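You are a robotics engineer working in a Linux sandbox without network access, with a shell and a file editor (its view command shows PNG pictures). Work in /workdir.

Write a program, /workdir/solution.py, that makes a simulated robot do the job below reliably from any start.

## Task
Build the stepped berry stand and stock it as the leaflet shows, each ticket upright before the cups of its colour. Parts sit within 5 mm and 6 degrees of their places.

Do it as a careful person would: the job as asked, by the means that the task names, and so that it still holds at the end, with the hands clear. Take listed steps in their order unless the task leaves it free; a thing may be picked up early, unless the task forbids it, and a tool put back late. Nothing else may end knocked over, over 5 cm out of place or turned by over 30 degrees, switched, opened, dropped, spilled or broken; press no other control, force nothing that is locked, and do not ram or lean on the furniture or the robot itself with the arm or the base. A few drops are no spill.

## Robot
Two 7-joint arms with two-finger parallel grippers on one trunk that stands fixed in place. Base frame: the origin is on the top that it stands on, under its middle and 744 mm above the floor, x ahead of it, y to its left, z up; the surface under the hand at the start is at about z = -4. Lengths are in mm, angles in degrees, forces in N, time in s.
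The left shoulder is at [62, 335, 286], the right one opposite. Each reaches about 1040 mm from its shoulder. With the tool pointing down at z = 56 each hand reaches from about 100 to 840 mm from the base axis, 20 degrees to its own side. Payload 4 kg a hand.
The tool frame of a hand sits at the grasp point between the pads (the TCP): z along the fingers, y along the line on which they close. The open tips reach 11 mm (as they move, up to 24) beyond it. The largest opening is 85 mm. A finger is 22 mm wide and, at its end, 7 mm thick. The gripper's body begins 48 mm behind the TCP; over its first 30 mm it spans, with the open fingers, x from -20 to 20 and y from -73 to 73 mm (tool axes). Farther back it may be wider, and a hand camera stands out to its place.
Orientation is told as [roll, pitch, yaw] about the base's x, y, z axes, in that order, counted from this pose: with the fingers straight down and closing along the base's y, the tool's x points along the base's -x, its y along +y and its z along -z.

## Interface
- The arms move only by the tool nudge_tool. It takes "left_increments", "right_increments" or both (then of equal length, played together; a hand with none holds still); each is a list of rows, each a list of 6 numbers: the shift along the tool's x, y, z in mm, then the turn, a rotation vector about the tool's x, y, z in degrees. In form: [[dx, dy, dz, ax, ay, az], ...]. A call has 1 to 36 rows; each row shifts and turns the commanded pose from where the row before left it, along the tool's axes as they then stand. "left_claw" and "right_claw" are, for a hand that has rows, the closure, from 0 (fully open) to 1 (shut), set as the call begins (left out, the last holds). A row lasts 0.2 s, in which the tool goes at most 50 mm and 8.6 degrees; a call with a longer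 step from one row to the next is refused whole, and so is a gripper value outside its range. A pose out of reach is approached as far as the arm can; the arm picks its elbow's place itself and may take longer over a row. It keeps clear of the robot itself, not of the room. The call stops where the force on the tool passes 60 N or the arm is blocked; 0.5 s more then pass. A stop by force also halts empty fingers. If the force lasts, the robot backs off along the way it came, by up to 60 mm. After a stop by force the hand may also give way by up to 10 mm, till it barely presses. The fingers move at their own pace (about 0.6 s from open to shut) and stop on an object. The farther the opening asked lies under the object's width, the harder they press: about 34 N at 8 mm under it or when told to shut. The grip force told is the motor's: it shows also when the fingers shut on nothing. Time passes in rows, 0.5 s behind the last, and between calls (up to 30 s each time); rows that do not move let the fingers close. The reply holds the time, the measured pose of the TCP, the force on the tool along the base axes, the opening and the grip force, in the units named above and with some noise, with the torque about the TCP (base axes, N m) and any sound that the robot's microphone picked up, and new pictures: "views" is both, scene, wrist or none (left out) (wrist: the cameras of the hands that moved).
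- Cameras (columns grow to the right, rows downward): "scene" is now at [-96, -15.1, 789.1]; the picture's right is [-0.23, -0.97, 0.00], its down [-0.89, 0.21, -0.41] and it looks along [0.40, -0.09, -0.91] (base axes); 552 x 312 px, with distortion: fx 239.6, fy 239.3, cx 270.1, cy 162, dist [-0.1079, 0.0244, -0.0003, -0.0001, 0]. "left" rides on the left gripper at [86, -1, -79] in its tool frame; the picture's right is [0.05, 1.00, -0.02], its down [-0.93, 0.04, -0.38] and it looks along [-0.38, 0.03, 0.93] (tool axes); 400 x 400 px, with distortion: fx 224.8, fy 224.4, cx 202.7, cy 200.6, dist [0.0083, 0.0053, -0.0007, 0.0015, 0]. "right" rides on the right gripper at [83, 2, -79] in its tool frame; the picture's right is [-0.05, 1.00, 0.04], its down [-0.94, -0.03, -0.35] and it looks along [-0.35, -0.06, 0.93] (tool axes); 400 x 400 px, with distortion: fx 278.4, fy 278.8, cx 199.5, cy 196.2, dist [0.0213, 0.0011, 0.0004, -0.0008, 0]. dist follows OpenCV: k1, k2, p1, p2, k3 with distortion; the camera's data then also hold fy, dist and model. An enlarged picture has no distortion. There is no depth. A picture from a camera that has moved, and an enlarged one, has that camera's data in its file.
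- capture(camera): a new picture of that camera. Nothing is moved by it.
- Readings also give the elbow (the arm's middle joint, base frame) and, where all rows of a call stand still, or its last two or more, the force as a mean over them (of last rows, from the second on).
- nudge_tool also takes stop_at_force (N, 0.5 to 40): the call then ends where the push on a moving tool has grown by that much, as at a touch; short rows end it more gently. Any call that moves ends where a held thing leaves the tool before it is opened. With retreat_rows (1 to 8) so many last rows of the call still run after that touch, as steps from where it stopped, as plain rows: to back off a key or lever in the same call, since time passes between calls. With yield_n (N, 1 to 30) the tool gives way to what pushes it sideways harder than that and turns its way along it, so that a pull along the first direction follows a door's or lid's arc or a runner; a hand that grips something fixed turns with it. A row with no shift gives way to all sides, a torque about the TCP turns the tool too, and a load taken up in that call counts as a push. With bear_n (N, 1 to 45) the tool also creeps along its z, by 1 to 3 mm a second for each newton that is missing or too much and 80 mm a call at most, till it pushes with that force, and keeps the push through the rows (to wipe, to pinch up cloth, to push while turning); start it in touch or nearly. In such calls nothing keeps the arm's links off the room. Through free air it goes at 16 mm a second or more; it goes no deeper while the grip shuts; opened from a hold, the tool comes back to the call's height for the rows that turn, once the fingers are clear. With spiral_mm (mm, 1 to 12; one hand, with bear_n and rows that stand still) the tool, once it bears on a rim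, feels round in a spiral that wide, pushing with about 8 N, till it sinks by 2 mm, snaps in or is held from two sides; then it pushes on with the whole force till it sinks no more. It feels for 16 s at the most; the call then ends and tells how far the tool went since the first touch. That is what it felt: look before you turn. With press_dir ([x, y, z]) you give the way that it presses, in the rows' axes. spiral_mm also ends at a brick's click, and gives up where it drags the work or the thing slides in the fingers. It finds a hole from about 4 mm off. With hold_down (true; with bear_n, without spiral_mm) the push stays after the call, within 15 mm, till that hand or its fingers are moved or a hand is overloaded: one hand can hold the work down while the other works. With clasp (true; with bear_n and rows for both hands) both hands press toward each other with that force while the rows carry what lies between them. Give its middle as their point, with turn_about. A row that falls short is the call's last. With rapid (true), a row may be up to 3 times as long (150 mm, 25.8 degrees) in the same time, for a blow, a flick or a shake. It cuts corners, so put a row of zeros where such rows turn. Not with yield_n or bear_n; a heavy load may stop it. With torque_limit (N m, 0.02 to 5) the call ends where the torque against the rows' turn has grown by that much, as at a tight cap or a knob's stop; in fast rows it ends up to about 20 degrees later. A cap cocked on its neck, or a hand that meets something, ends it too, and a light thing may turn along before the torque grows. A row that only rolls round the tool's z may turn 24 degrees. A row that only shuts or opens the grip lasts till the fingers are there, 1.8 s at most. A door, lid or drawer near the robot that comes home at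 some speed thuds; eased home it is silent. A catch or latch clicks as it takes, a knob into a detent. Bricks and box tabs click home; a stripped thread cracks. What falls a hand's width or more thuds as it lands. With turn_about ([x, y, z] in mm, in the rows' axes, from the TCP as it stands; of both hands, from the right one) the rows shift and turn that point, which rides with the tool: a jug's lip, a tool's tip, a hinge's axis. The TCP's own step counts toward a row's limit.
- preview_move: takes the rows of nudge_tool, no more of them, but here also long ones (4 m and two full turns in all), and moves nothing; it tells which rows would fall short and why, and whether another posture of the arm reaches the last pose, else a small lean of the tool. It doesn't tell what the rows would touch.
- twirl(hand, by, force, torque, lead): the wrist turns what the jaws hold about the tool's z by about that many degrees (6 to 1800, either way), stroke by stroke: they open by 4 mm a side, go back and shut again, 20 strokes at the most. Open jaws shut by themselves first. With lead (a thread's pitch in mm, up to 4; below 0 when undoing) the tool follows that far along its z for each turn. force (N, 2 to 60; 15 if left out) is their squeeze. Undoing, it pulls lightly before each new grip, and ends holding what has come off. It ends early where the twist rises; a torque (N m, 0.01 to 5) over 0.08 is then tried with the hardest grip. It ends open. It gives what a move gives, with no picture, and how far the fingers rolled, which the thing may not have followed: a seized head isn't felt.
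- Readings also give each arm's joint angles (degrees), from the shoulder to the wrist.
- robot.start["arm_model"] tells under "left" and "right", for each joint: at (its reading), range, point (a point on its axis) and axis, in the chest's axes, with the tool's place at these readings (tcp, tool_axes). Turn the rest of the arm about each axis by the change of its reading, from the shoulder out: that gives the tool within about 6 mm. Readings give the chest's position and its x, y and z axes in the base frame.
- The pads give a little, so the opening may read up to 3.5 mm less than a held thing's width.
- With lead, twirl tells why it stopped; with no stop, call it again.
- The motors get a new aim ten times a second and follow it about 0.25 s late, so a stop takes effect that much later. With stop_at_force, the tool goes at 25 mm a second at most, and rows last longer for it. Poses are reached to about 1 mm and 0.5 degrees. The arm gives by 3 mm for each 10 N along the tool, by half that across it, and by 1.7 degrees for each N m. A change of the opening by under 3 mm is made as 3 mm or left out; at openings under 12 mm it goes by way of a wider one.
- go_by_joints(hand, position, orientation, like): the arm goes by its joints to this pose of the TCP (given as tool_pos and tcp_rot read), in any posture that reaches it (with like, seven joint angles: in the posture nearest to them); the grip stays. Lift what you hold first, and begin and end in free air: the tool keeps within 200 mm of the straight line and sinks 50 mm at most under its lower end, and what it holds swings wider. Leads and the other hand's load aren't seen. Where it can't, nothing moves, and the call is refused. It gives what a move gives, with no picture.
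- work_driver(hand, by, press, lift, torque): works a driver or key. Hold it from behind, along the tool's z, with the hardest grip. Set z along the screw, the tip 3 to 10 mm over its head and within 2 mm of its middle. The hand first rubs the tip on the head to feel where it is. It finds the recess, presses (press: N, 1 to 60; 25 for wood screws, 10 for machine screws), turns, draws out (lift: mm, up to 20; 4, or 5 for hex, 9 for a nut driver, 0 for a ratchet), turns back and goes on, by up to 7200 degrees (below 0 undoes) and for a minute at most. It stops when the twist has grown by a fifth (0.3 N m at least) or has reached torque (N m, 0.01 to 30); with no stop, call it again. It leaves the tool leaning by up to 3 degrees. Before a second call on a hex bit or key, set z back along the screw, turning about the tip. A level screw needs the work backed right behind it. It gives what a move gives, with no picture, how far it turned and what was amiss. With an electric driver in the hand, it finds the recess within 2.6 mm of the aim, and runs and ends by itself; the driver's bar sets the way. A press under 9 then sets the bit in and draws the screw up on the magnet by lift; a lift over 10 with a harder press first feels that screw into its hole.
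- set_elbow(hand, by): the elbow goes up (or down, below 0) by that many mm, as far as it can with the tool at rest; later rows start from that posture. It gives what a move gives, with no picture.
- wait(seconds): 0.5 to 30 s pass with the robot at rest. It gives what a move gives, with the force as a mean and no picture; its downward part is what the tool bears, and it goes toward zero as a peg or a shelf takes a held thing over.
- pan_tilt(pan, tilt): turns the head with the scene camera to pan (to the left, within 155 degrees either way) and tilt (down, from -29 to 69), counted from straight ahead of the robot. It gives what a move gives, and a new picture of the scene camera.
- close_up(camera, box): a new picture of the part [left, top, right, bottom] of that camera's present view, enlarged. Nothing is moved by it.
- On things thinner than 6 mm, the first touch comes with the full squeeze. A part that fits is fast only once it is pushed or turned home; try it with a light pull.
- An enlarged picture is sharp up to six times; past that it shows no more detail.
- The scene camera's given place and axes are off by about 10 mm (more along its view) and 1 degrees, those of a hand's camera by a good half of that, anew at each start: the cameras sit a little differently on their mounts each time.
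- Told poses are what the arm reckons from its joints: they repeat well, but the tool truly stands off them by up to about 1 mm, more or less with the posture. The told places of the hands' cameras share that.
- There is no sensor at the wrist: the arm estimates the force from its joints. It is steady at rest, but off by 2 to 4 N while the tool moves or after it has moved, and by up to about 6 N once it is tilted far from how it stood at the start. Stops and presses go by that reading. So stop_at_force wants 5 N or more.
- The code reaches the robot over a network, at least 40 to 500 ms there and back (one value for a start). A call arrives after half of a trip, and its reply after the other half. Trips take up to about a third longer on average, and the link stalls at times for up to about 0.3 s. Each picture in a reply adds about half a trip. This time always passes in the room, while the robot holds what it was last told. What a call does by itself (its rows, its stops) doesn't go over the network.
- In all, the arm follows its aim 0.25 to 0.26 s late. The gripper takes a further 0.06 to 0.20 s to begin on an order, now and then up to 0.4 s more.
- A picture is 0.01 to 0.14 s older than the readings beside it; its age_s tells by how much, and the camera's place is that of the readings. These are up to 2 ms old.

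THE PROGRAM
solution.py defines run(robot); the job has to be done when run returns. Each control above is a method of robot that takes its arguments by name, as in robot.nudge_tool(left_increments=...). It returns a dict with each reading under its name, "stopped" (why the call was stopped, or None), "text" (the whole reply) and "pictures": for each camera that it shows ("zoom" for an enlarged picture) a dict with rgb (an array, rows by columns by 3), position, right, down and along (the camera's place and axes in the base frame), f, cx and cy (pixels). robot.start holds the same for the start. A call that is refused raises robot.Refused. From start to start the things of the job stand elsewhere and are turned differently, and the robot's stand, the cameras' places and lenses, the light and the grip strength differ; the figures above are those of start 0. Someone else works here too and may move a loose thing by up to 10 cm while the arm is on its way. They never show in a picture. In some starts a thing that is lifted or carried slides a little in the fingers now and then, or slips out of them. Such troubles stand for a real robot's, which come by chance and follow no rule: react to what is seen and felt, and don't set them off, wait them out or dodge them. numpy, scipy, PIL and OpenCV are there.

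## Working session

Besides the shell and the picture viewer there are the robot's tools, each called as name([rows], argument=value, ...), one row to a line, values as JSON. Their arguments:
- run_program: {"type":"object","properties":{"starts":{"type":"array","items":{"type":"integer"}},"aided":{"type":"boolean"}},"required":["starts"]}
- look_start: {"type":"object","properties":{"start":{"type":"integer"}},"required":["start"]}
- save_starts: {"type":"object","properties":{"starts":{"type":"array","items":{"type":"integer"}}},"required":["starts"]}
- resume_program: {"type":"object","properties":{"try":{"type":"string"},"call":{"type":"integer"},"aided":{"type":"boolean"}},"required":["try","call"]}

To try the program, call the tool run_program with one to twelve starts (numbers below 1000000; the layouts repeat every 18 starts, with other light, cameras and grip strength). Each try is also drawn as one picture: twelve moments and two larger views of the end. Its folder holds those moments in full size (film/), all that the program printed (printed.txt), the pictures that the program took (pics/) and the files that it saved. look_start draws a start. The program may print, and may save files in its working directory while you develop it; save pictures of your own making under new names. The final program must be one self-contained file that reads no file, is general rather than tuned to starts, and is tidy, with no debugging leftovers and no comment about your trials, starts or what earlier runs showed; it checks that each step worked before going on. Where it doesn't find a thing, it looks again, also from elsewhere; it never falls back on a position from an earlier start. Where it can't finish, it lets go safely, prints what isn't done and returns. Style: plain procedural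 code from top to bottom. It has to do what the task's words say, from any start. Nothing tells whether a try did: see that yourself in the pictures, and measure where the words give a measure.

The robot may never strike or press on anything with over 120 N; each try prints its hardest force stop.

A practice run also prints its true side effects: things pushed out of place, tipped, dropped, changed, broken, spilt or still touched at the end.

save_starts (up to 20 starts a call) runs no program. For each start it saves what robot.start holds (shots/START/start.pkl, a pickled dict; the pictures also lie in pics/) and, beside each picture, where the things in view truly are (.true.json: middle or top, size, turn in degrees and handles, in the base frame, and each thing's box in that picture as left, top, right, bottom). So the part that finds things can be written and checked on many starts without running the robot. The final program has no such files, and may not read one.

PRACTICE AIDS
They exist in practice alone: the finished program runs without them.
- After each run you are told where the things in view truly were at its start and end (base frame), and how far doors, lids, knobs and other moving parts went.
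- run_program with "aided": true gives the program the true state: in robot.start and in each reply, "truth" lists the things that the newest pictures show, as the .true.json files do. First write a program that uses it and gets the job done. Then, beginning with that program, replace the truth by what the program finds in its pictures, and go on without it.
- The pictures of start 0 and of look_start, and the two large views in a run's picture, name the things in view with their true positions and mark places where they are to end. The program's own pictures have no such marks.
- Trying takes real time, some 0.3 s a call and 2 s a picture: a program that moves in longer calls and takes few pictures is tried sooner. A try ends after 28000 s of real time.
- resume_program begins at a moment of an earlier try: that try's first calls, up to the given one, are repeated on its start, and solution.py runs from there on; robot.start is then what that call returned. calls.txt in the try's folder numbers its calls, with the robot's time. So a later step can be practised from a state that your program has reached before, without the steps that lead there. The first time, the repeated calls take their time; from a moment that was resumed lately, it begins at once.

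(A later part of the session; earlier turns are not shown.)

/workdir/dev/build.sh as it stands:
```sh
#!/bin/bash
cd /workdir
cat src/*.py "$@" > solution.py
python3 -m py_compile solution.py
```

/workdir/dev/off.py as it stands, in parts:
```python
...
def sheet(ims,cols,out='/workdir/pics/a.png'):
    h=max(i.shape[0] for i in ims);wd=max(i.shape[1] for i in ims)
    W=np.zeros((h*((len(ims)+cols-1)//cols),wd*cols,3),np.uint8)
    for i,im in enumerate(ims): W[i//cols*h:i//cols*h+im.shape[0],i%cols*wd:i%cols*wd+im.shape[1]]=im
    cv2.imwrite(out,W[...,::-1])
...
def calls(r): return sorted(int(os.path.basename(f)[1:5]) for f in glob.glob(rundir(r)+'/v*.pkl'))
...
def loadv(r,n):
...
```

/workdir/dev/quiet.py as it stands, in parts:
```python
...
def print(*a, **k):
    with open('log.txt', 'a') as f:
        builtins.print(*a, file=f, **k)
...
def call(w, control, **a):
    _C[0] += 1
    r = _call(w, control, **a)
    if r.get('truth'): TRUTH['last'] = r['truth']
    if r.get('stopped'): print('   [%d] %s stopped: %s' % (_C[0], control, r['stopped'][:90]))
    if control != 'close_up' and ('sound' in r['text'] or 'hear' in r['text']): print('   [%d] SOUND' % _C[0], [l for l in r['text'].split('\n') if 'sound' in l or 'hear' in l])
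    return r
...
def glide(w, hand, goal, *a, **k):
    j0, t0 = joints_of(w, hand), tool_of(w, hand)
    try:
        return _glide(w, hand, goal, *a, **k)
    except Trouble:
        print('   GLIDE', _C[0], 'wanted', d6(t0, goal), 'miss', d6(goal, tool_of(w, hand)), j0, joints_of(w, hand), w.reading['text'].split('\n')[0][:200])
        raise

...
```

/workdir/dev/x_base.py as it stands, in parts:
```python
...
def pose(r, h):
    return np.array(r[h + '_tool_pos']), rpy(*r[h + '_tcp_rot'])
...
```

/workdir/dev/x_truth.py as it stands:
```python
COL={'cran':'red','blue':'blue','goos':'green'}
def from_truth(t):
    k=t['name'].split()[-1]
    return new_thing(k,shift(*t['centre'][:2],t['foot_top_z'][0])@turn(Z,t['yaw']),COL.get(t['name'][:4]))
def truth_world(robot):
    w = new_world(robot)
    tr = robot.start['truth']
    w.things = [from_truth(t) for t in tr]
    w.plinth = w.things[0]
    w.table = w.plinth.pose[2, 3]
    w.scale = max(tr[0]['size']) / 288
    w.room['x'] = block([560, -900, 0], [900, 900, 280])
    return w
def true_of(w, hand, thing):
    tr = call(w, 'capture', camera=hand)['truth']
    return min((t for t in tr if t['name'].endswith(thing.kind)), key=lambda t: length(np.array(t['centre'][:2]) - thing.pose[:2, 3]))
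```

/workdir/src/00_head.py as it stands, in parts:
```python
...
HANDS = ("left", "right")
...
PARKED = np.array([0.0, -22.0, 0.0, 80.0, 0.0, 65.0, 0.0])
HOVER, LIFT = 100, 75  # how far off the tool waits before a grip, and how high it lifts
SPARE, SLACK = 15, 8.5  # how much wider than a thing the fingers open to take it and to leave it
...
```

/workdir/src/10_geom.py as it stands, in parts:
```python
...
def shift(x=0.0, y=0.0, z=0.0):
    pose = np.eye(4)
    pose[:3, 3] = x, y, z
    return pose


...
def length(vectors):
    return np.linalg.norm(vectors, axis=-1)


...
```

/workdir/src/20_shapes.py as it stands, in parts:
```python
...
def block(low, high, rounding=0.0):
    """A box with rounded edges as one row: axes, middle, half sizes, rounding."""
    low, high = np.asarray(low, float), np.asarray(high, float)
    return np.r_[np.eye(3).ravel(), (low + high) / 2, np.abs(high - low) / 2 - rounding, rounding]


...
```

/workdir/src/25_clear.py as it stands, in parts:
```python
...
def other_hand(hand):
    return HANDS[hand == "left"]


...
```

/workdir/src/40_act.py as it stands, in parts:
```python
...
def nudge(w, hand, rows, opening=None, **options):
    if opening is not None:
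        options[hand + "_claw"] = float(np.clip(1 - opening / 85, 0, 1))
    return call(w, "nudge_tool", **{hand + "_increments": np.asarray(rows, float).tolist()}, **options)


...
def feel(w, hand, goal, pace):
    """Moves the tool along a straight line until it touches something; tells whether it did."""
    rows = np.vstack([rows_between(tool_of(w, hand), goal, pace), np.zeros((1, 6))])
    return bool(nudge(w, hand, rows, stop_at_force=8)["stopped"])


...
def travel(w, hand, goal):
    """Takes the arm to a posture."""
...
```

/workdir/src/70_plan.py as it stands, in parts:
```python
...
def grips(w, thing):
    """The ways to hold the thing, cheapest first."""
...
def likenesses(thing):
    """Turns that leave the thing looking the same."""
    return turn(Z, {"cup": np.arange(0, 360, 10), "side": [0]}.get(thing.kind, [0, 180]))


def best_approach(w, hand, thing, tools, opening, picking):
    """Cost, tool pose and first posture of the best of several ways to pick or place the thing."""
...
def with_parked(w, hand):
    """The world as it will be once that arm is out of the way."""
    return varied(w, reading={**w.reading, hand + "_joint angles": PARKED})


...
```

```bash
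cd /workdir && free -m; sed -n 105,186p runs/021_start13/log.txt | grep -v "stand\|watch" | cut -c1-130; grep strength runs/021_start13/log.txt
```

```text
               total        used        free      shared  buff/cache   available
Mem:            3984         366        3201          13         653        3618
Swap:              0           0           0
  match 0.79  held [ 0.   -0.01  0.   -0.   -0.    0.  ] 43.6 1.7
  in [-1.08 -0.23 -1.01 -0.11 -0.01  0.2 ]
  seat red cup [ 0.12 -0.06  2.03 -0.24  0.3  -0.03] 0.81
== call 244 clock 390.1 cpu 52
red cup right cost 1.1 lean 12 [ 282.07 -500.54   -5.35]
  loose [ 0.18 -1.48  0.02  0.  ] 0.84
  loose [-0.04  0.05  0.04 -0.  ] 0.84
  loose [-0.14  0.2   0.01 -0.  ] 0.79
  loose [-0.07  0.03  0.   -0.  ] 0.68
  grip -2.9 -3.2 4.1
  match 0.95  held [-0.  0. -0.  0.  0. -0.] 42.8 3.6
  match 0.93  held [-0. -0.  0.  0. -0.  0.] 42.8 3.3
  match 0.78  held [ 0.02 -0.    0.01 -0.   -1.5  -0.01] 42.8 4.0
  match 0.79  held [0.07 0.   0.48 0.   1.5  0.01] 42.8 3.7
  match 0.61  held [-0.08 -0.   -0.49 -0.   -0.5  -0.  ] 42.8 3.6
  in [-0.3  -0.1  -0.45  0.53  0.48 -0.14]
  seat red cup [ 0.11 -0.36  0.74  0.47  0.6  -0.01] 0.76
== call 278 clock 435.8 cpu 55
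red cup left cost 1.3 lean 12 [ 118.69 -199.02   -5.32]
  loose [ 0.09 -0.92  0.04 -0.  ] 0.82
  loose [ 0.11  0.23  0.03 -0.  ] 0.73
  loose [-0.14 -0.48  0.02 -0.  ] 0.68
  loose [ 0.2  -0.23  0.07 -0.  ] 0.64
   [291] nudge_tool stopped: stopped in row 3 (left hand): the held thing left the tool; the commanded pose is now the 
  grip -2.9 -2.4 0.1
  match 0.89  held [ 2.51 -0.01  4.58  0.   -0.    0.  ] 43.6 0.0
  grip -3.1 -3.5 0.1
  match 0.9  held [ 1.29 -0.    5.85  0.   -0.5   0.  ] 42.5 0.0
  grip -3.3 -3.5 0.1
  match 0.9  held [ 1.32 -0.    4.8  -0.   -1.5  -0.  ] 42.5 0.0
  grip -3.5 -3.5 0.1
  match 0.8  held [ 1.8   0.    5.71 -0.   -2.   -0.  ] 42.5 0.1
  grip -3.7 -3.5 0.0
  match 0.85  held [ 1.92 -0.    6.21 -0.   -1.5  -0.  ] 42.5 0.0
  grip -3.9 -3.5 0.1
  match 0.87  held [ 1.04  0.01  8.52 -0.    1.5  -0.  ] 42.8 0.1
  grip -4.1 -4.2 0.0
  match 0.93  held [-1.61  0.01  8.17 -0.    3.5  -0.01] 41.8 0.0
TROUBLE: the red cup slides in the fingers.
== call 334 clock 500.4 cpu 57
red cup left cost 2.9 lean 12 [ 119.05 -200.66   -5.15]
  loose [-0.49  0.69 -0.   -0.  ] 0.53
  loose [ 0.92 -2.73 -0.01  0.  ] 0.52
  loose [ 0.63 -0.08 -0.01 -0.  ] 0.43
  loose [-0.3   0.15  0.   -0.  ] 0.37
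  red cup 0.36TROUBLE: the red cup is not where it was.
== call 347 clock 516.6 cpu 59
  red cup 0.75missing []
red cup left cost 4.9 lean 12 [ 119.63 -201.26   -5.36]
  loose [-0.39 -1.12 -0.   -0.  ] 0.53
  loose [ 0.39 -0.24 -0.01  0.  ] 0.5
  loose [ 0.35  0.3  -0.    0.  ] 0.42
  loose [-0.37 -0.03 -0.01  0.  ] 0.4
  red cup 0.37TROUBLE: the red cup is not where it was.
== call 371 clock 545.0 cpu 61
  red cup 0.76missing []
red cup left cost 6.9 lean 12 [ 119.6  -201.31   -5.36]
  loose [-0.19 -1.12 -0.01 -0.  ] 0.53
  loose [ 0.04 -0.19 -0.01  0.  ] 0.49
  loose [ 0.38 -0.05 -0.01  0.  ] 0.43
  loose [-0.85  2.59  0.02  0.  ] 0.44
  grip -2.9 -2.8 0.4
  match 0.93  held [ 1.53 -0.    4.79 -0.    0.   -0.  ] 43.2 0.4
  grip -3.1 -2.8 0.1
  match 0.91  held [ 1.86  0.    3.69 -0.   -0.5  -0.  ] 43.2 0.0
  grip -3.3 -2.8 0.1
  match 0.8  held [ 0.35 -0.    6.05 -0.   -0.5  -0.  ] 43.2 0.1
  grip -3.5 -3.5 0.8
  match 0.73  held [ 0.43  0.01  8.59  0.   -0.5   0.  ] 42.5 0.1
  grip -3.7 -3.5 0.1
  match 0.8  held [ 0.29 -0.03  6.08 -0.   -0.    0.  ] 42.5 0.0
  grip -3.9 -3.5 0.0
  match 0.89  held [ 0.92  0.02  9.04  0.   -1.    0.  ] 42.5 0.1
  grip -4.1 -3.5 0.0
  match 0.9  held [ 1.56  0.01  7.34 -0.   -0.   -0.  ] 42.5 0.0
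TROUBLE: the red cup slides in the fingers.
open ['red cup', 'blue cup', 'blue cup', 'blue cup', 'green cup', 'green cup', 'green cup', 'red ticket', 'blue ticket', 'green ti
strength 31.1
strength 31.1
```

```bash
cd /workdir && sed -n 100,229p runs/021_start14/log.txt | grep -v "stand\|watch" | cut -c1-110; grep strength runs/021_start14/log.txt; sed -n 108,122p runs/021_start10/log.txt | cut -c1-130
```

```text
  loose [ 0.6  -0.22  0.03 -0.01] 0.98
  loose [ 0.6   0.05 -0.14  0.  ] 0.99
  loose [-0.14 -0.03 -0.13 -0.15] 0.92
  grip -8.0 0.4 29.6
  board 0.91 0.91  held [ 0.   -0.38  0.02 -0.    0.03  0.03] 53.3 29.4
  board 1.0 1.0  held [-0.12 -0.08 -0.09  0.03 -0.01 -0.04] 53.3 29.4
  board 0.92 0.92  held [-0.06  0.12 -0.05  0.02 -0.03 -0.01] 53.3 29.7
  board 0.95 0.95  held [ 0.24 -0.05  0.17 -0.03  0.04  0.02] 53.3 30.1
  in [-0.   -0.69 -0.47  0.02  0.14  0.12]
  seat tread [-0.98  0.29 -0.55  0.32  0.08 -0.02] 0.96
== call 266 clock 474.1 cpu 70
red cup right cost 0.6 lean 0 [507.2  -22.77  -0.07]
  loose [-0.71 -0.33  0.05 -0.  ] 0.81
  loose [ 0.33 -0.32  0.05  0.  ] 0.85
  loose [-0.11  0.28  0.06  0.  ] 0.84
  loose [ 0.02 -0.08  0.04  0.  ] 0.79
  grip -3.0 -1.8 2.5
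  match 0.96  held [-0.  -0.   0.5  0.   0.5  0. ] 45.0 2.4
  match 0.9  held [ 0.02  0.   -0.49 -0.   -1.   -0.  ] 45.0 2.1
  match 0.79  held [ 0.5  0.  -0.5  0.   0.  -0. ] 45.0 1.7
  match 0.74  held [-0.5 -0.   0.5 -0.  -0.5 -0. ] 45.0 1.8
  match 0.8  held [ 0.52 -0.   -0.99 -0.   -0.5   0.  ] 45.3 1.4
  in [ 0.01  0.64  0.43 -0.01  0.44 -0.17]
  seat red cup [ 0.38  0.72  1.89 -0.44  0.76  0.01] 0.81
== call 299 clock 526.2 cpu 76
red cup right cost 1.9 lean 12 [174.65 -92.13  -0.07]
  loose [0.14 0.27 0.05 0.  ] 0.95
  loose [0.2  0.16 0.06 0.  ] 0.96
  loose [0.   0.01 0.08 0.  ] 0.92
  loose [ 0.25 -0.15  0.04 -0.  ] 0.8
   [310] nudge_tool stopped: stopped in row 3 (right hand): the held thing left the tool; the commanded pose i
  grip -3.0 -0.3 0.1
  grip -3.2 -2.8 0.1
  match 0.9  held [ 1.25 -0.01  5.86  0.    0.5   0.  ] 44.0 0.1
  grip -3.4 -3.7 0.2
  match 0.95  held [ 1.15 -0.01  5.38  0.    0.    0.  ] 43.1 0.3
  grip -3.6 -3.7 0.0
  match 0.94  held [ 1.86 -0.01  5.74 -0.   -0.5  -0.  ] 43.1 0.1
  grip -3.8 -3.7 0.1
  match 0.88  held [ 1.63 -0.01  6.81 -0.   -0.5  -0.  ] 43.1 0.1
  grip -4.0 -3.7 0.0
  match 0.92  held [ 1.04 -0.05  5.91  0.    0.5   0.  ] 43.1 0.1
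  grip -4.2 -3.7 0.0
  match 0.94  held [ 0.53 -0.01  5.    0.    1.    0.  ] 43.1 0.0
TROUBLE: the red cup slides in the fingers.
== call 349 clock 594.2 cpu 81
red cup right cost 2.1 lean 12 [ 319.79 -312.95   -0.09]
  loose [ 0.05  0.22  0.05 -0.  ] 0.86
  loose [ 0.13  0.    0.05 -0.  ] 0.8
  loose [ 0.26 -0.13  0.03 -0.  ] 0.79
  loose [-0.41 -0.27  0.05  0.  ] 0.7
  grip -3.0 -1.5 2.2
  match 0.97  held [ 0.  0.  0. -0.  0. -0.] 45.3 1.5
   [367] nudge_tool stopped: stopped in row 8 (right hand): the held thing left the tool; the commanded pose i
  match 0.06  held [ 0.  0. -0.  0. -0. -0.] 43.7 0.0
LOST []
TROUBLE: the red cup slipped out.
== call 370 clock 624.7 cpu 86
  red cup 0.98missing []
red cup left cost 2.6 lean 24 [174.58 -91.46   0.16]
  loose [-0.33 -0.1   0.03  0.  ] 0.96
  loose [ 0.42 -0.46  0.05  0.  ] 0.92
  loose [-0.18 -0.05  0.03  0.  ] 0.87
  loose [-7.33  4.28 -0.01  0.  ] 0.69
TROUBLE: the red cup is not where it was.
== call 394 clock 661.2 cpu 93
red cup left cost 2.7 lean 24 [ 320.99 -322.16   -0.06]
  loose [-0.89  0.03 -0.05  0.  ] 0.88
  loose [ 0.23 -0.19 -0.11  0.  ] 0.87
  loose [-0.16 -0.17 -0.06  0.  ] 0.79
  loose [ 0.29  0.4  -0.02  0.  ] 0.72
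  grip -3.0 -2.5 0.1
  match 0.9  held [ 2.65 -0.01  5.93 -0.   -0.    0.  ] 44.3 0.1
  grip -3.2 -3.1 0.6
  match 0.94  held [-0.11  0.    0.04 -0.    1.   -0.  ] 43.7 0.4
  match 0.93  held [ 0.31 -0.    0.42 -0.   -1.    0.  ] 43.7 0.1
  match 0.76  held [-0.2   0.   -0.46  0.   -0.   -0.  ] 43.7 0.6
  match 0.74  held [-0. -0. -0. -0. -0.  0.] 43.7 0.5
  match 0.76  held [-0.04  0.   -0.51 -0.   -1.5  -0.  ] 43.7 0.3
  in [-1.87 -0.51 -0.66 -0.68  1.36  0.22]
  seat red cup [-1.78 -0.44 -1.31 -0.71  0.56  0.05] 0.87
== call 433 clock 721.9 cpu 99
red cup right cost 4.5 lean 12 [167.16 -87.8    0.27]
  loose [ 7.7  -4.46 -0.06  0.  ] 0.99
TROUBLE: the red cup is not where it was.
== call 438 clock 733.8 cpu 102
red cup right cost 6.0 lean 13 [174.87 -92.25   0.23]
  loose [-0.31  0.25 -0.05  0.  ] 1.0
  loose [ 0.   -0.01 -0.07  0.  ] 0.94
  loose [ 0.13 -0.28 -0.07  0.  ] 0.88
  loose [ 0.06  0.   -0.1   0.  ] 0.73
  grip -3.0 -2.8 0.1
  match 0.96  held [ 1.2  -0.05  5.37 -0.   -0.   -0.  ] 44.0 0.0
  grip -3.2 -2.8 0.2
  match 0.86  held [ 1.42 -0.06  6.34 -0.   -0.   -0.  ] 44.0 0.4
  grip -3.4 -3.1 0.1
  match 0.83  held [ 1.4  -0.06  4.83 -0.   -1.5  -0.02] 43.7 0.1
  grip -3.6 -3.1 0.0
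  match 0.86  held [ 1.3  -0.06  5.86 -0.   -0.   -0.  ] 44.0 0.0
  grip -3.8 -4.0 0.5
  match 0.75  held [-2.19 -0.12 12.27 -0.   -0.5  -0.  ] 42.8 0.6
  grip -4.0 -4.0 0.1
  match 0.92  held [-0.92 -0.08  9.92 -0.   -0.    0.  ] 42.8 0.1
  grip -4.2 -4.0 0.0
  match 0.92  held [-2.34 -0.07  9.11  0.01  5.5   0.05] 43.1 0.3
TROUBLE: the red cup slides in the fingers.
== call 495 clock 810.1 cpu 107
red cup left cost 6.5 lean 24 [174.32 -92.03  -0.06]
  loose [-1.58 -0.85  0.03 -0.  ] 0.92
  loose [ 0.05 -0.08  0.02 -0.  ] 0.93
  loose [ 0.38  0.09  0.07 -0.  ] 0.89
  loose [-8.97  5.42  0.05  0.  ] 0.59
TROUBLE: the red cup is not where it was.
== call 510 clock 839.0 cpu 110
red cup left cost 8.0 lean 24 [164.19 -87.47   0.07]
  loose [ 8.58 -4.98  0.02  0.  ] 0.96
TROUBLE: the red cup is not where it was.
open ['red cup', 'blue cup', 'blue cup', 'blue cup', 'green cup', 'green cup', 'green cup', 'red ticket', 'blu
strength 27.8
strength 30.2
  seat red cup [0.58 0.29 1.75 0.15 0.58 0.02] 0.74
== call 239 clock 387.8 cpu 47
red cup right cost 0.0 lean 0 [ 518.13 -462.25   -1.72]
  loose [ 0.31 -0.55  0.05 -0.  ] 0.72
  loose [ 0.18  0.    0.03 -0.  ] 0.79
  loose [-0.55  0.1   0.04  0.  ] 0.74
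  loose [ 0.24  0.04  0.02 -0.  ] 0.63
  grip -2.6 7.3 0.2
TROUBLE: the fingers did not get hold of the red cup.
== call 256 clock 412.7 cpu 48
red cup right cost 0.0 lean 0 [ 450.88 -568.49   -1.72]
  loose [0.7  0.2  0.04 0.  ] 0.72
  loose [-0.29 -0.34  0.04 -0.  ] 0.78
  loose [-0.25 -0.28  0.03 -0.  ] 0.71
  loose [-0.09  0.25  0.01  0.  ] 0.64
```

```bash
cd /workdir && sed -n 305,320p runs/021_start14/calls.txt | cut -c1-150; sed -n 250,256p runs/021_start10/calls.txt; cat dev/x_cup.py | head -60; cd dev; python3 -c "
from off import *
print([c for c in calls('021_start14') if 305<c<330],[c for c in calls('021_start13') if 285<c<300],[c for c in calls('021_start10') if 245<c<260])
ims=[]
for r,n in (('021_start14',308),('021_start14',313),('021_start14',315),('021_start13',289),('021_start13',292),('021_start13',294)):
    w,v=loadv(r,n); ims.append(np.clip(v.image*1.3,0,255).astype(np.uint8))
sheet(ims,3)
"
```

```text
305 538.9 s nudge_tool
306 539.1 s close_up
307 541.5 s nudge_tool
308 541.8 s close_up
309 543.6 s nudge_tool
310 545.3 s nudge_tool
311 546.9 s nudge_tool
312 548.2 s nudge_tool
313 548.5 s close_up
314 550.8 s nudge_tool
315 551.1 s close_up
316 552.8 s nudge_tool
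317 554.2 s nudge_tool
318 555.5 s nudge_tool
319 555.8 s close_up
320 557.9 s nudge_tool
250 404.0 s nudge_tool
251 404.1 s close_up
252 406.0 s nudge_tool
253 407.7 s nudge_tool
254 409.2 s nudge_tool
255 411.2 s nudge_tool
256 412.7 s nudge_tool
def run(robot):
    w = truth_world(robot)
    cups = [t for t in w.things if t.kind == 'cup' and t.pose[0, 3] < 470]
    w.room['y'] = block([-500, min(t.pose[1, 3] for t in w.things) - 110, 0], [900, -1500, 1280])
    for a in w.arms.values(): a.limits[3, 1] = 134
    def sf(hand, o):
        return nudge(w, hand, np.zeros((1, 6)), o)
    travel(w, 'left', PARKED)
    i = 0
    hand = 'right'
    for thing in cups:
        try:
            g = grips(w, thing)[0]
            g = new_grip(w.scale * (CUP.rim - 1) * Z, g.width, 20, 0, 0, 0)
            c, tool, joints = best_approach(w, hand, thing, thing.pose @ likenesses(thing) @ g.pose, g.width + SPARE, True)
            if tool is None or i >= 1: continue
            travel(w, hand, joints)
            glide(w, hand, tool @ shift(z=-50), 10, g.width + SPARE)
            t = true_of(w, hand, thing)
            if length(tool[:2, 3] - t['centre'][:2]) < 3 and not feel(w, hand, tool, 5):
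                print('CUP', hand, round(g.width, 1), t['name'], t['centre'])
                for by, force, lead in ((-6, 2, -1), (6, 2, -1), (-6, 3, -4), (-30, 3, -4), (-400, 3, -1), (-6, 3, -0.1)):
                    c0 = w.reading['clock']
                    r = call(w, 'twirl', hand=hand, by=by, force=force, lead=lead)
                    print('  ', by, force, lead, 't %.1f' % (r['clock'] - c0), round(r[hand + '_width'] - g.width, 1), r[hand + '_grip_force'], d6(tool, tool_of(w, hand)), [l for l in r['text'].split('\n') if not l.startswith(('left', 'right', 'chest', 'head', 'clock'))])
                    r = nudge(w, hand, [[0, 0, -4, 0, 0, 0]] * 3)
                    print('      up', round(r[hand + '_width'] - g.width, 1), r[hand + '_grip_force'], true_of(w, hand, thing)['centre'])
                    glide(w, hand, shift(z=tool[2, 3] - tool_of(w, hand)[2, 3]) @ tool_of(w, hand), 8)
                    sf(hand, g.width + 6)
                    glide(w, hand, tool, 8)
                i += 1
            sf(hand, g.width + SPARE)
            glide(w, hand, tool @ shift(z=-HOVER), 20)
        except Trouble as t:
            print('T', t)
[306, 308, 313, 315, 319, 321, 325, 327] [287, 289, 292, 294, 298] [247, 249, 251]
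```

View /workdir/pics/a.png

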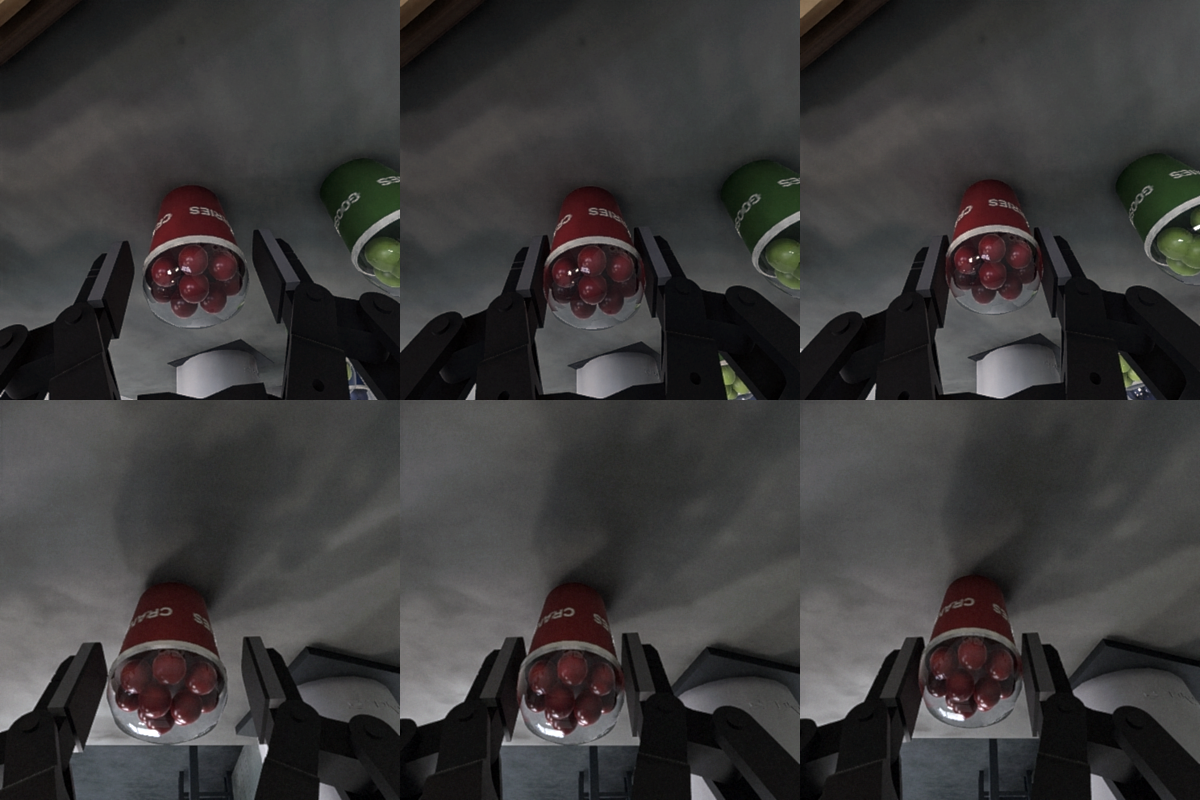

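```bash
cd /workdir && for d in runs/00[5-9]* runs/01[0-8]*; do if grep -qs "CUP" $d/log.txt $d/printed.txt; then echo "$d $(cat $d/log.txt $d/printed.txt 2>/dev/null | wc -l)"; fi; done; for r in 011_start1 013_start1 014_start1 016_start1; do echo "##### $r"; awk '/^def run\(robot\)/{n++; buf=""} {buf=buf"\n"$0} END{print buf}' runs/$r/solution.py | sed -n 14,42p | cut -c1-200; done
```

```text
runs/012_start1 31
runs/012_start4 34
runs/012_start6 33
runs/013_start0 10
runs/013_start1 19
runs/013_start3 20
runs/013_start5 19
runs/013_start6 20
runs/014_start3 11
runs/016_start1 12
runs/016_start3 11
runs/016_start6 16
runs/017_start1 13
runs/017_start3 17
runs/017_start4 9
runs/018_start3 26
runs/018_start6 59
##### 011_start1
            print(f"TROUBLE: {trouble}.")
            failures += 1
    print("open", [name for name, _ in open_steps(w)])
    for hand in HANDS:
        travel(w, hand, PARKED)
    panorama(w)
import builtins, pickle, time
_W = []
def print(*a, **k):
    with open('log.txt', 'a') as f:
        builtins.print(*a, file=f, **k)
np.set_printoptions(precision=2, suppress=True, linewidth=200)
_snap, _call, _N, _C = snap, call, [0], [0]
TRUTH = {}
def call(w, control, **a):
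    _C[0] += 1
    r = _call(w, control, **a)
    if r.get('truth'): TRUTH['last'] = r['truth']
    if r.get('stopped'): print('   [%d] %s stopped: %s' % (_C[0], control, r['stopped'][:90]))
    if control != 'close_up' and ('sound' in r['text'] or 'hear' in r['text']): print('   [%d] SOUND' % _C[0], [l for l in r['text'].split('\n') if 'sound' in l or 'hear' in l])
    return r
def state(w):
    d = {k: v for k, v in vars(w).items() if k != 'robot'}
    d['reading'] = {k: v for k, v in w.reading.items() if k != 'pictures'}
    return d
def snap(w, camera, box=None):
    v = _snap(w, camera, box)
    d = state(w)
    d['things'] = [SimpleNamespace(**{k: x for k, x in vars(t).items() if k not in ('edges', 'spots', 'core', 'blocks')}) for t in w.things]
##### 013_start1
    for thing in cups:
        try:
            g = grips(w, thing)[0]
            c, tool, joints = best_approach(w, hand, thing, thing.pose @ likenesses(thing) @ g.pose, g.width + SPARE, True)
            if tool is None or i > 3: continue
            travel(w, hand, joints)
            t = true_of(w, hand, thing)
            if i == 0: print(t)
            tool[:2, 3] = t['centre'][:2]
            glide(w, hand, tool, 10, g.width + SPARE)
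            k = (2.4, 3.0, 3.6, 4.2)[i]; i += 1
            print('CUP', k, round(g.width, 1), t['name'], t['centre'], t['size'])
            for rep in range(3):
                out = []
                sf(hand, g.width - k + 3.1)
                r = sf(hand, g.width - k)
                for j in range(5):
                    out.append('%.1f/%.1f' % (r[hand + '_width'] - g.width, r[hand + '_grip_force']))
                    r = call(w, 'wait', seconds=0.5)
                if rep == 0:
                    snap(w, hand, [100, 160, 320, 380])
                    nudge(w, hand, rows_between(tool, shift(z=40) @ tool, 8))
                    t = true_of(w, hand, thing)
                    out += ['lifted', t['centre'], t['size'], round(w.reading[hand + '_width'] - g.width, 1), w.reading[hand + '_grip_force']]
                    nudge(w, hand, rows_between(shift(z=40) @ tool, tool, 8))
                print('  ', *out)
                sf(hand, g.width + 8)
            glide(w, hand, tool @ shift(z=-HOVER), 20)
        except Trouble as t:
##### 014_start1
    for k in (8, -0.5, 0, 0.4, 0.8, 1.2, 1.6, 2, 3, 4, 6):
        r = sf(hand, g.width - k); r2 = call(w, 'wait', seconds=1.5)
        out.append('%.1f:%.1f/%.0f,%.0f' % (k, r[hand + '_width'] - g.width, r[hand + '_grip_force'], r2[hand + '_grip_force']))
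        sf(hand, g.width + 4)
    print('tread', *out)
    glide(w, hand, tool @ shift(z=-HOVER), 20)
    travel(w, 'left', PARKED)
    hand = 'right'
    i = 0
    for thing in cups:
        try:
            g = grips(w, thing)[0]
            k, depth = ((2.0, 19), (2.4, 19), (2.4, 28), (2.8, 28), (0, 0))[min(i, 4)]
            g = new_grip(w.scale * (CUP.rim - 1) * Z, g.width, depth, 0, 0, 0)
            c, tool, joints = best_approach(w, hand, thing, thing.pose @ likenesses(thing) @ g.pose, g.width + SPARE, True)
            if tool is None or i > 3: continue
            travel(w, hand, joints)
            t = true_of(w, hand, thing)
            if length(tool[:2, 3] - t['centre'][:2]) > 3: continue
            glide(w, hand, tool, 10, g.width + SPARE)
            i += 1
            print('CUP', k, depth, round(g.width, 1), t['name'], t['centre'])
            for step in (3.1, 10):
                out = []
                for rep in range(9):
                    sf(hand, g.width - k + step)
                    r = sf(hand, g.width - k)
                    out.append('%.1f/%.1f' % (r[hand + '_width'] - g.width, r[hand + '_grip_force']))
                    sf(hand, g.width + 8)
##### 016_start1
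            g = grips(w, thing)[0]
            g = new_grip(w.scale * (CUP.rim - 1) * Z, g.width, 20, 0, 0, 0)
            opts = [(best_approach(with_parked(w, other_hand(h)), h, thing, thing.pose @ likenesses(thing) @ g.pose, g.width + SPARE, True), h) for h in HANDS]
            (c, tool, joints), hand = min(opts, key=lambda o: o[0][0] + (o[1] == 'left'))
            if tool is None or i >= len(V): continue
            travel(w, other_hand(hand), PARKED); travel(w, hand, joints)
            glide(w, hand, tool @ shift(z=-50), 10, g.width + SPARE)
            t = true_of(w, hand, thing)
            if length(tool[:2, 3] - t['centre'][:2]) < 3 and not feel(w, hand, tool, 5):
                print('CUP', V[i], hand, round(g.width, 1), t['name'], t['centre'])
                out = {}
                for rep in range(50):
                    for k in V[i]:
                        r = sf(hand, g.width - k)
                    out.setdefault(round(r[hand + '_width'] - g.width, 1), []).append(r[hand + '_grip_force'])
                    if r['stopped']: print('rep', rep); break
                    sf(hand, g.width + 3 + 3 * (rep % 4))
                print('  ', *['%.1f: n%d %.1f(%.1f-%.1f)' % (k, len(v), np.mean(v), min(v), max(v)) for k, v in sorted(out.items())])
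                i += 1
            sf(hand, g.width + SPARE)
            glide(w, hand, tool @ shift(z=-HOVER), 20)
        except Trouble as t:
            print('T', t)
```

```bash
cd /workdir && for r in 013_start1 013_start6 014_start3 016_start1 016_start3 016_start6 017_start1 017_start3 017_start4; do echo "## $r"; cat runs/$r/log.txt runs/$r/printed.txt 2>/dev/null | cut -c1-175 | sed 's/cranberry cup\|blueberry cup\|gooseberry cup//'; done; echo; head -14 runs/018_start3/log.txt | cut -c1-260
```

```text
## 013_start1
empty right 0:0.0/73.0 30:0.0/0.1 3:-1.0/0.5 85:0.2/0.0 scale 0.9513888888888888
{'name': '', 'centre': [433.0, -444.0, 22.0], 'size': [45.0, 44.0, 62.0], 'yaw': 171.0, 'tilt': 0, 'foot_top_z': [-9.0, 53.0]}
CUP 2.4 45.1  [433.0, -444.0, 22.0] [45.0, 44.0, 62.0]
   -2.3/0.7 -2.3/1.0 -2.3/0.7 -2.3/1.4 -2.3/1.6 lifted [433.0, -444.0, 62.0] [45.0, 44.0, 62.0] -2.3 1.0
   -2.3/0.9 -2.3/1.1 -2.3/0.6 -2.3/1.1 -2.3/1.0
   -2.3/0.0 -2.3/1.1 -2.3/0.0 -2.3/0.7 -2.3/0.9
CUP 3.0 45.1  [228.0, -596.0, 22.0] [45.0, 44.0, 62.0]
   -3.9/4.0 -3.9/3.7 -3.9/4.5 -3.5/4.3 -3.5/4.2 lifted [228.0, -596.0, 62.0] [45.0, 44.0, 62.0] -3.9 3.9
   -2.7/2.2 -2.7/1.9 -2.7/1.7 -2.7/2.0 -2.7/1.9
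   -2.7/1.5 -2.7/1.8 -2.7/1.7 -2.7/1.7 -2.7/1.7
T the right hand fell short
CUP 3.6 45.1  [320.0, -533.0, 22.0] [45.0, 44.0, 62.0]
   -3.1/3.0 -3.1/2.3 -3.1/2.8 -3.1/2.3 -3.1/2.1 lifted [320.0, -533.0, 62.0] [45.0, 44.0, 62.0] -3.1 2.1
   -2.7/2.7 -2.7/2.3 -2.7/2.5 -2.7/2.1 -2.7/2.7
   -4.3/4.5 -4.3/4.0 -4.3/4.3 -4.3/4.5 -4.3/4.2
CUP 4.2 45.1  [442.0, -379.0, 22.0] [45.0, 44.0, 62.0]
   -4.7/4.8 -4.7/5.2 -4.7/5.5 -4.7/5.0 -4.7/4.5 lifted [442.0, -379.0, 62.0] [45.0, 44.0, 62.0] -4.7 4.8
   -3.9/1.7 -3.9/2.0 -3.9/2.0 -3.9/2.2 -3.9/2.0
   -3.5/1.6 -3.5/1.6 -3.5/1.7 -3.5/1.6 -3.5/2.3
## 013_start6
empty right 0:0.0/57.1 30:0.0/0.0 3:1.0/0.0 85:0.2/0.0 scale 0.9826388888888888
T go_by_joints was refused: it found no way there; nothing moved
{'name': '', 'centre': [338.0, -446.0, 29.0], 'size': [46.0, 46.0, 64.0], 'yaw': 23.0, 'tilt': 0, 'foot_top_z': [-3.0, 62.0]}
CUP 2.4 46.6  [338.0, -446.0, 29.0] [46.0, 46.0, 64.0]
   -2.1/1.3 -2.1/1.5 -2.1/0.8 -2.1/0.2 -2.1/0.7 lifted [338.0, -447.0, 70.0] [46.0, 46.0, 64.0] -2.1 0.6
   -2.1/1.0 -1.8/0.3 -1.8/0.3 -1.8/0.8 -2.1/0.3
   -1.8/0.6 -1.8/0.8 -1.8/1.0 -1.8/0.7 -1.8/0.3
CUP 3.0 46.6  [226.0, -165.0, 29.0] [46.0, 46.0, 64.0]
   -2.6/0.7 -2.6/1.7 -2.6/1.4 -2.6/1.8 -2.6/1.5 lifted [226.0, -165.0, 70.0] [46.0, 46.0, 64.0] -2.6 1.1
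   -2.1/1.6 -2.1/1.6 -2.1/1.5 -2.1/1.0 -2.1/1.1
   [66] nudge_tool stopped: stopped in row 3 (right hand): the held thing left the tool; the commanded pose is now the
   -3.1/0.0 -3.1/0.1 -3.1/0.0 -3.1/0.0 -3.1/0.1
CUP 3.6 46.6  [430.0, -64.0, 29.0] [46.0, 46.0, 64.0]
   -3.1/3.1 -3.1/3.0 -3.1/3.1 -3.1/2.8 -3.1/2.9 lifted [430.0, -64.0, 70.0] [46.0, 46.0, 64.0] -3.1 2.7
   -3.4/4.6 -3.4/4.7 -3.4/4.9 -3.4/4.8 -3.4/4.6
   -3.4/4.5 -3.4/5.0 -3.4/5.1 -3.4/5.3 -3.4/5.4
CUP 4.2 46.6  [342.0, -383.0, 29.0] [46.0, 46.0, 64.0]
   -4.1/0.0 -4.1/0.1 -4.1/0.1 -4.1/0.0 -4.1/0.1 lifted [337.0, -447.0, 29.0] [46.0, 46.0, 64.0] -4.1 0.0
   -4.1/0.0 -4.1/0.1 -4.1/0.0 -4.1/0.1 -4.1/0.0
   -4.1/0.2 -4.1/0.2 -4.1/0.0 -4.1/0.1 -4.1/0.1
## 014_start3
tread 8.0:-0.1/70,70 -0.5:0.6/0,0 0.0:-0.1/1,1 0.4:-0.1/1,0 0.8:-0.1/5,6 1.2:-0.1/7,7 1.6:-0.1/19,19 2.0:-0.1/21,20 3.0:-0.1/21,21 4.0:-0.1/27,27 6.0:-0.1/42,41
CUP 2.0 19 51.0  [312.0, -590.0, 31.0]
   3.1 -1.3/1.6 -1.1/1.7 -1.3/2.9 -1.3/2.3 -2.3/6.6 -1.3/2.6 -1.1/1.5 -2.3/6.6 -1.3/2.5
   10 -1.1/2.1 -1.1/1.0 -1.3/3.1 -1.3/1.9 -1.1/1.2 -1.3/3.3 -1.3/2.4 -1.1/1.3 -1.3/2.7
CUP 2.4 19 51.0  [372.0, -736.0, 31.0]
   3.1 -1.3/0.9 -2.3/2.9 -1.8/1.6 -1.8/1.6 -1.8/0.6 -1.3/0.7 -2.3/2.5 -1.8/1.9 -1.8/1.6
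   10 -1.8/1.2 -2.3/2.4 -1.8/1.6 -1.8/1.6 -1.8/1.1 -1.3/0.7 -2.3/2.3 -1.8/1.3 -1.8/1.6
   GLIDE 161 wanted [ 0.65 -0.25 99.52 -0.    0.1  -0.  ] miss [  2.43  -2.67 -12.32   0.     0.2   -0.2 ] [-106.2   24.6  -70.3  133.4   34.8   43.4    4.8] [-82.7  34.  -43.
T the right hand fell short
   [162] go_by_joints stopped: stopped (right hand): the held thing left the tool; the commanded pose is now the measured
T stopped (right hand): the held thing left the tool; the commanded pose is now the measured one
## 016_start1
CUP (2.4,) right 45.1  [433.0, -444.0, 22.0]
   -2.7: n4 0.8(0.1-1.2) -2.3: n24 0.5(0.1-1.1) -1.9: n21 0.3(0.0-0.8) -1.5: n1 0.2(0.2-0.2)
CUP (2.0,) right 45.1  [228.0, -596.0, 22.0]
   -2.3: n2 0.7(0.5-0.9) -1.9: n21 0.8(0.4-1.7) -1.5: n27 0.4(0.0-1.1)
CUP (1.2, 4.3) left 45.1  [272.0, -333.0, 22.0]
   [240] nudge_tool stopped: stopped in row 1 (left hand): the held thing left the tool; the commanded pose is now the 
rep 5
   -4.3: n1 3.8(3.8-3.8) -3.9: n3 2.8(2.2-3.5) -3.5: n2 0.9(0.2-1.7)
CUP (1.7,) right 45.1  [320.0, -533.0, 22.0]
   -1.9: n6 0.3(0.0-0.8) -1.5: n41 0.2(0.0-0.6) -1.1: n3 0.3(0.1-0.5)
CUP (2.4,) right 45.1  [442.0, -379.0, 22.0]
   -3.9: n1 3.4(3.4-3.4) -2.7: n1 1.4(1.4-1.4) -2.3: n14 0.9(0.2-1.3) -1.9: n33 0.6(0.0-1.3) -1.5: n1 0.4(0.4-0.4)
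## 016_start3
T go_by_joints was refused: it found no way there; nothing moved
CUP (2.4,) right 51.0  [312.0, -590.0, 31.0]
   [17] nudge_tool stopped: stopped in row 1 (right hand): the held thing left the tool; the commanded pose is now the
rep 3
   -2.5: n3 5.1(0.1-8.0) -1.3: n1 2.7(2.7-2.7)
CUP (2.0,) right 51.0  [372.0, -736.0, 31.0]
   -1.8: n3 1.2(0.7-1.9) -1.3: n47 0.1(0.0-0.7)
T go_by_joints was refused: it found no way there; nothing moved
T the left arm fell short
CUP (1.2, 4.3) right 51.0  [341.0, -461.0, 31.0]
   -3.7: n4 9.3(8.6-10.1) -3.5: n16 6.9(5.9-8.6) -3.0: n30 6.0(4.5-6.8)
## 016_start6
CUP (2.4,) left 46.6  [194.0, -277.0, 29.0]
   [24] nudge_tool stopped: stopped in row 1 (left hand): the held thing left the tool; the commanded pose is now the 
rep 7
   -2.1: n2 1.2(1.2-1.3) -1.8: n6 0.7(0.1-1.1)
CUP (2.0,) right 46.6  [338.0, -446.0, 29.0]
   -2.1: n6 0.6(0.3-1.2) -1.8: n17 0.5(0.0-1.1) -1.4: n27 0.2(0.0-0.7)
CUP (1.2, 4.3) left 46.6  [226.0, -165.0, 29.0]
   -4.6: n42 0.4(0.0-5.4) -4.1: n6 2.2(0.0-5.1) -3.4: n2 1.8(1.8-1.8)
CUP (1.7,) left 46.6  [-10.0, -194.0, 29.0]
   -1.4: n50 0.1(0.0-0.9)
T no clear way for the left arm
T no clear way for the left arm
CUP (2.4,) left 46.6  [101.0, -166.0, 29.0]
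   [425] nudge_tool stopped: stopped in row 1 (left hand): the held thing left the tool; the commanded pose is now the 
rep 8
   -2.1: n2 1.4(1.4-1.5) -1.8: n5 0.8(0.0-1.3) -1.4: n2 0.9(0.4-1.3)
## 017_start1
CUP 3.0 right 45.1  [433.0, -444.0, 22.0]
   -13.3: -2.7/0.3/0 -10.4: -2.7/0.1/2 -7.5: -2.7/0.1/2 -5.9: -2.7/1.3/3 -2.1: -2.7/0.8/3 0.4: -2.7/1.7/5 3.4: -2.7/1.5/4 6.4: -2.7/1.8/3 9.7: -2.7/1.6/2 12.6: -2.7/1.8/3 15.7
   19.8: -2.3/1.1/5
CUP 4.0 right 45.1  [228.0, -596.0, 22.0]
   -13.2: -3.5/0.3/-1 -10.4: -3.5/0.3/-0 -8.0: -3.5/0.8/2 -6.2: -3.1/2.4/4 -3.5: -3.1/3.2/5 -0.8: -3.1/3.9/6 5.7: -3.9/0.6/-1 6.5: -3.9/1.1/2 9.7: -3.5/1.7/2 13.4: -3.5/1.5/2 
   19.6: -3.5/1.2/1
CUP 2.4 right 45.1  [272.0, -333.0, 22.0]
   -13.6: -2.7/0.1/0 -11.2: -2.7/0.1/1 -11.3: -2.7/0.1/1 -8.9: -2.7/0.5/3 -6.2: -2.7/0.6/2 -3.5: -2.7/0.9/2 -1.1: -2.3/1.5/4 -0.6: -2.3/0.6/1 1.7: -2.3/1.4/4 4.4: -2.7/2.2/2 7
   GLIDE 99 wanted [-4.18 -3.75  8.56 -0.8   1.   -0.21] miss [ 4.32  3.88 -8.53  0.8  -1.    0.21] [-49.5  65.3 -85.7 145.   77.2  67.6 -53. ] [-49.5  65.3 -85.7 145.   77.2 
T the right hand fell short
CUP 2.4 right 45.1  [320.0, -533.0, 22.0]
   -12.8: -2.7/0.2/0 -10.0: -2.7/0.2/-0 -6.8: -2.7/0.4/1 -4.9: -2.3/0.9/3 -2.0: -2.3/1.5/2 1.3: -2.3/0.9/1 4.4: -2.3/1.0/1 6.8: -2.3/1.6/2 9.9: -2.3/2.2/3 13.1: -2.3/1.1/2 16.
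   19.9: -2.3/0.4/1
## 017_start3
T go_by_joints was refused: it found no way there; nothing moved
T go_by_joints was refused: it found no way there; nothing moved
CUP 3.0 right 51.0  [312.0, -590.0, 31.0]
   [26] nudge_tool stopped: stopped in row 2 (right hand): the held thing left the tool; the commanded pose is now the
   -13.0: -2.5/0.1/-0 -10.1: -2.5/0.1/1 -8.2: -2.5/0.3/4 -6.1: -2.3/3.4/7 -4.6: -2.3/4.8/8 -1.7: -1.8/5.0/7 0.3: -1.8/6.5/10 4.1: -1.8/5.9/9 6.4: -1.8/7.0/11 10.2: -1.8/5.4/8 
   16.7: -1.8/6.6/8
CUP 4.0 right 51.0  [372.0, -736.0, 31.0]
   -13.1: -3.5/0.0/-2 -10.2: -3.5/0.2/-1 -8.4: -3.5/0.8/2 -7.7: -3.0/2.3/5 -5.2: -4.7/14.3/6 -5.2: -4.2/14.7/11 -5.1: -4.2/14.5/16 -5.1: -4.2/16.1/22
   GLIDE 61 wanted [-0.45 -0.29 25.02  0.1  -0.3   0.1 ] miss [-0.3  -0.11 13.58  0.1  -0.2  -0.1 ] [-52.2  42.4   0.6  91.5  -0.5  45.7   1.1] [-52.3  46.4   0.6  92.2  -0.8 
T the right hand fell short
CUP 4.0 right 51.0  [84.0, -595.0, 31.0]
   -12.8: -3.7/0.0/1 -10.5: -3.7/0.3/0 -8.6: -3.7/0.5/2 -6.8: -3.5/4.0/5 -3.9: -3.5/4.0/8 -0.9: -3.0/5.6/10 0.3: -3.0/6.1/11 1.4: -3.0/7.1/16 2.3: -3.0/7.3/26
   [90] nudge_tool stopped: stopped in row 17 (right hand): the force on the tool changed by as much as was asked; the
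   0.6: -3.0/5.1/4
CUP 2.4 right 51.0  [219.0, -526.0, 31.0]
   -13.5: -2.3/0.2/0 -10.5: -2.3/0.1/-1 -7.4: -2.3/0.0/-1 -4.8: -2.3/0.1/-2 -2.0: -1.8/0.9/1 0.5: -1.8/1.5/2 1.4: -1.8/3.5/8 2.6: -1.3/5.2/12 3.8: -1.1/6.8/21
   20.5: -2.3/0.1/2
## 017_start4
CUP 3.0 right 49.9  [360.0, -263.0, 26.0]
   -12.8: -2.6/0.0/1 -10.1: -2.6/0.4/2 -8.1: -2.4/0.6/4 -4.6: -1.9/1.8/3 -3.5: -1.9/3.7/7 -0.1: -1.4/4.7/8 2.0: -1.4/4.3/8 5.2: -1.4/4.1/7 8.6: -1.4/4.2/6 11.9: -1.9/4.6/6 14.
   17.8: -2.4/3.7/6
CUP 4.0 right 49.9  [428.0, -342.0, 26.0]
   -13.3: -3.6/0.1/1 -10.7: -3.6/0.1/1 -9.0: -3.6/0.6/5 -8.0: -2.6/2.7/9 -5.4: -2.6/5.3/12 -3.5: -2.6/6.9/13 -1.2: -2.4/7.3/14 2.6: -1.9/6.7/12 4.9: -1.9/7.8/13 8.1: -2.4/8.0/
   16.2: -2.4/5.7/11
CUP 2.4 right 49.9  [331.0, -486.0, 26.0]
   -12.7: -2.4/0.1/1 -10.0: -2.4/0.1/0 -6.9: -1.9/0.3/2 -4.4: -1.9/0.5/2 -1.4: -1.9/1.0/4 1.9: -1.9/0.5/4 4.2: -1.9/1.0/2 7.8: -1.9/0.1/2 10.4: -1.9/0.5/2 13.8: -1.9/1.0/2 16.
   19.7: -1.9/0.1/1

T go_by_joints was refused: it found no way there; nothing moved
T go_by_joints was refused: it found no way there; nothing moved
CUP right 51.0 cranberry cup [312.0, -590.0, 31.0]
   [10] twirl stopped: the grip shut on nothing
   -6 2 -1 t 1.8 -16.2 65.3 [-0.8   0.21 -0.42 -0.2  -0.2   0.1 ] ['fingers rolled: 0.0', 'strokes: 0', 'stopped: the grip shut on nothing']
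      up -28.2 71.4 [312.0, -590.0, 42.0]
   6 2 -1 t 5.2 -16.9 0.1 [ 0.04 -0.14  1.28 -0.12  0.29  5.9 ] ['fingers rolled: 6.0', 'strokes: 1']
      up -16.9 0.1 [313.0, -591.0, 31.0]
   -6 3 -4 t 5.2 -18.1 0.0 [ 0.44 -0.24  0.28  0.08 -0.3  -6.  ] ['fingers rolled: -6.0', 'strokes: 1']
      up -18.1 0.2 [313.0, -590.0, 31.0]
   -30 3 -4 t 6.1 -18.6 0.0 [ -0.65  -0.55  -0.42  -0.07   0.12 -29.9 ] ['fingers rolled: -30.0', 'strokes: 1']
      up -18.6 0.0 [313.0, -589.0, 31.0]
   [34] twirl stopped: it has come off its thread and is still held
   -400 3 -1 t 10.9 -28.7 71.7 [  0.19   2.41  -5.52  -0.04  -0.13 149.8 ] ['fingers rolled: -210.0', 'strokes: 2', 'stopped: it has come off its thread and is still held']
```

```bash
cd /workdir && cat > dev/x_cup.py <<'EOF'
def run(robot):
    w = truth_world(robot)
    cups = [t for t in w.things if t.kind == 'cup' and t.pose[0, 3] < 470]
    w.room['y'] = block([-500, min(t.pose[1, 3] for t in w.things) - 110, 0], [900, -1500, 1280])
    def sf(hand, o, n=1):
        return nudge(w, hand, np.zeros((n, 6)), o)
    for h in HANDS:
        print('strength', nudge(w, h, np.zeros((12, 6)), 0)[h + '_grip_force']); sf(h, 85)
    i = 0
    for thing in cups:
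        try:
            g = grips(w, thing)[0]
            opts = [(best_approach(with_parked(w, other_hand(h)), h, thing, thing.pose @ likenesses(thing) @ g.pose, g.width + SPARE, True), h) for h in HANDS]
            (c, tool, joints), hand = min(opts, key=lambda o: o[0][0] + 3 * (o[1] == HANDS[i % 2]))
            if tool is None or i >= 4: continue
            travel(w, other_hand(hand), PARKED); travel(w, hand, joints)
            glide(w, hand, tool @ shift(z=-50), 10, g.width + SPARE)
            t = true_of(w, hand, thing)
            if length(tool[:2, 3] - t['centre'][:2]) < 3 and not feel(w, hand, tool, 5):
                z0 = t['centre'][2]
                print('CUP', hand, round(g.width, 1), t['centre'])
                i += 1
                for rep in range(6):
                    out = []
                    for k in np.arange(1.0, 3.3, 0.12):
                        sf(hand, g.width - k + 3.6)
                        r = sf(hand, g.width - k, 2)
                        f = [r[hand + '_grip_force'], call(w, 'wait', seconds=0.5)[hand + '_grip_force']]
                        if r['stopped']: out.append('STOP')
                        if max(f) < 0.25: out.append('.'); continue
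                        f += [call(w, 'wait', seconds=0.5)[hand + '_grip_force'] for _ in range(5)]
                        s = '%.1f:%.1f/%.2f' % (k, w.reading[hand + '_width'] - g.width, np.mean(f))
                        if rep < 3 and np.mean(f) > 0.15:
                            rows = [[0, 0, -12, 0, 0, 0], [0] * 6, [0] * 6] + [[0, 0, -12, 0, 0, 0], [0, 0, 12, 0, 0, 0]] * 3 + [[0] * 6] * 3
                            nudge(w, hand, rows)
                            t = true_of(w, hand, thing)
                            s += '^%d' % (t['centre'][2] - z0)
                            glide(w, hand, tool, 6)
                        out.append(s + ' ')
                        if np.mean(f) > 0.8: break
                    print('  ', ''.join(out))
            sf(hand, g.width + SPARE)
            glide(w, hand, tool @ shift(z=-HOVER), 20)
        except Trouble as t:
            print('T', t)
EOF
dev/build.sh dev/quiet.py dev/x_truth.py dev/x_cup.py
```

```text
(no output)
```

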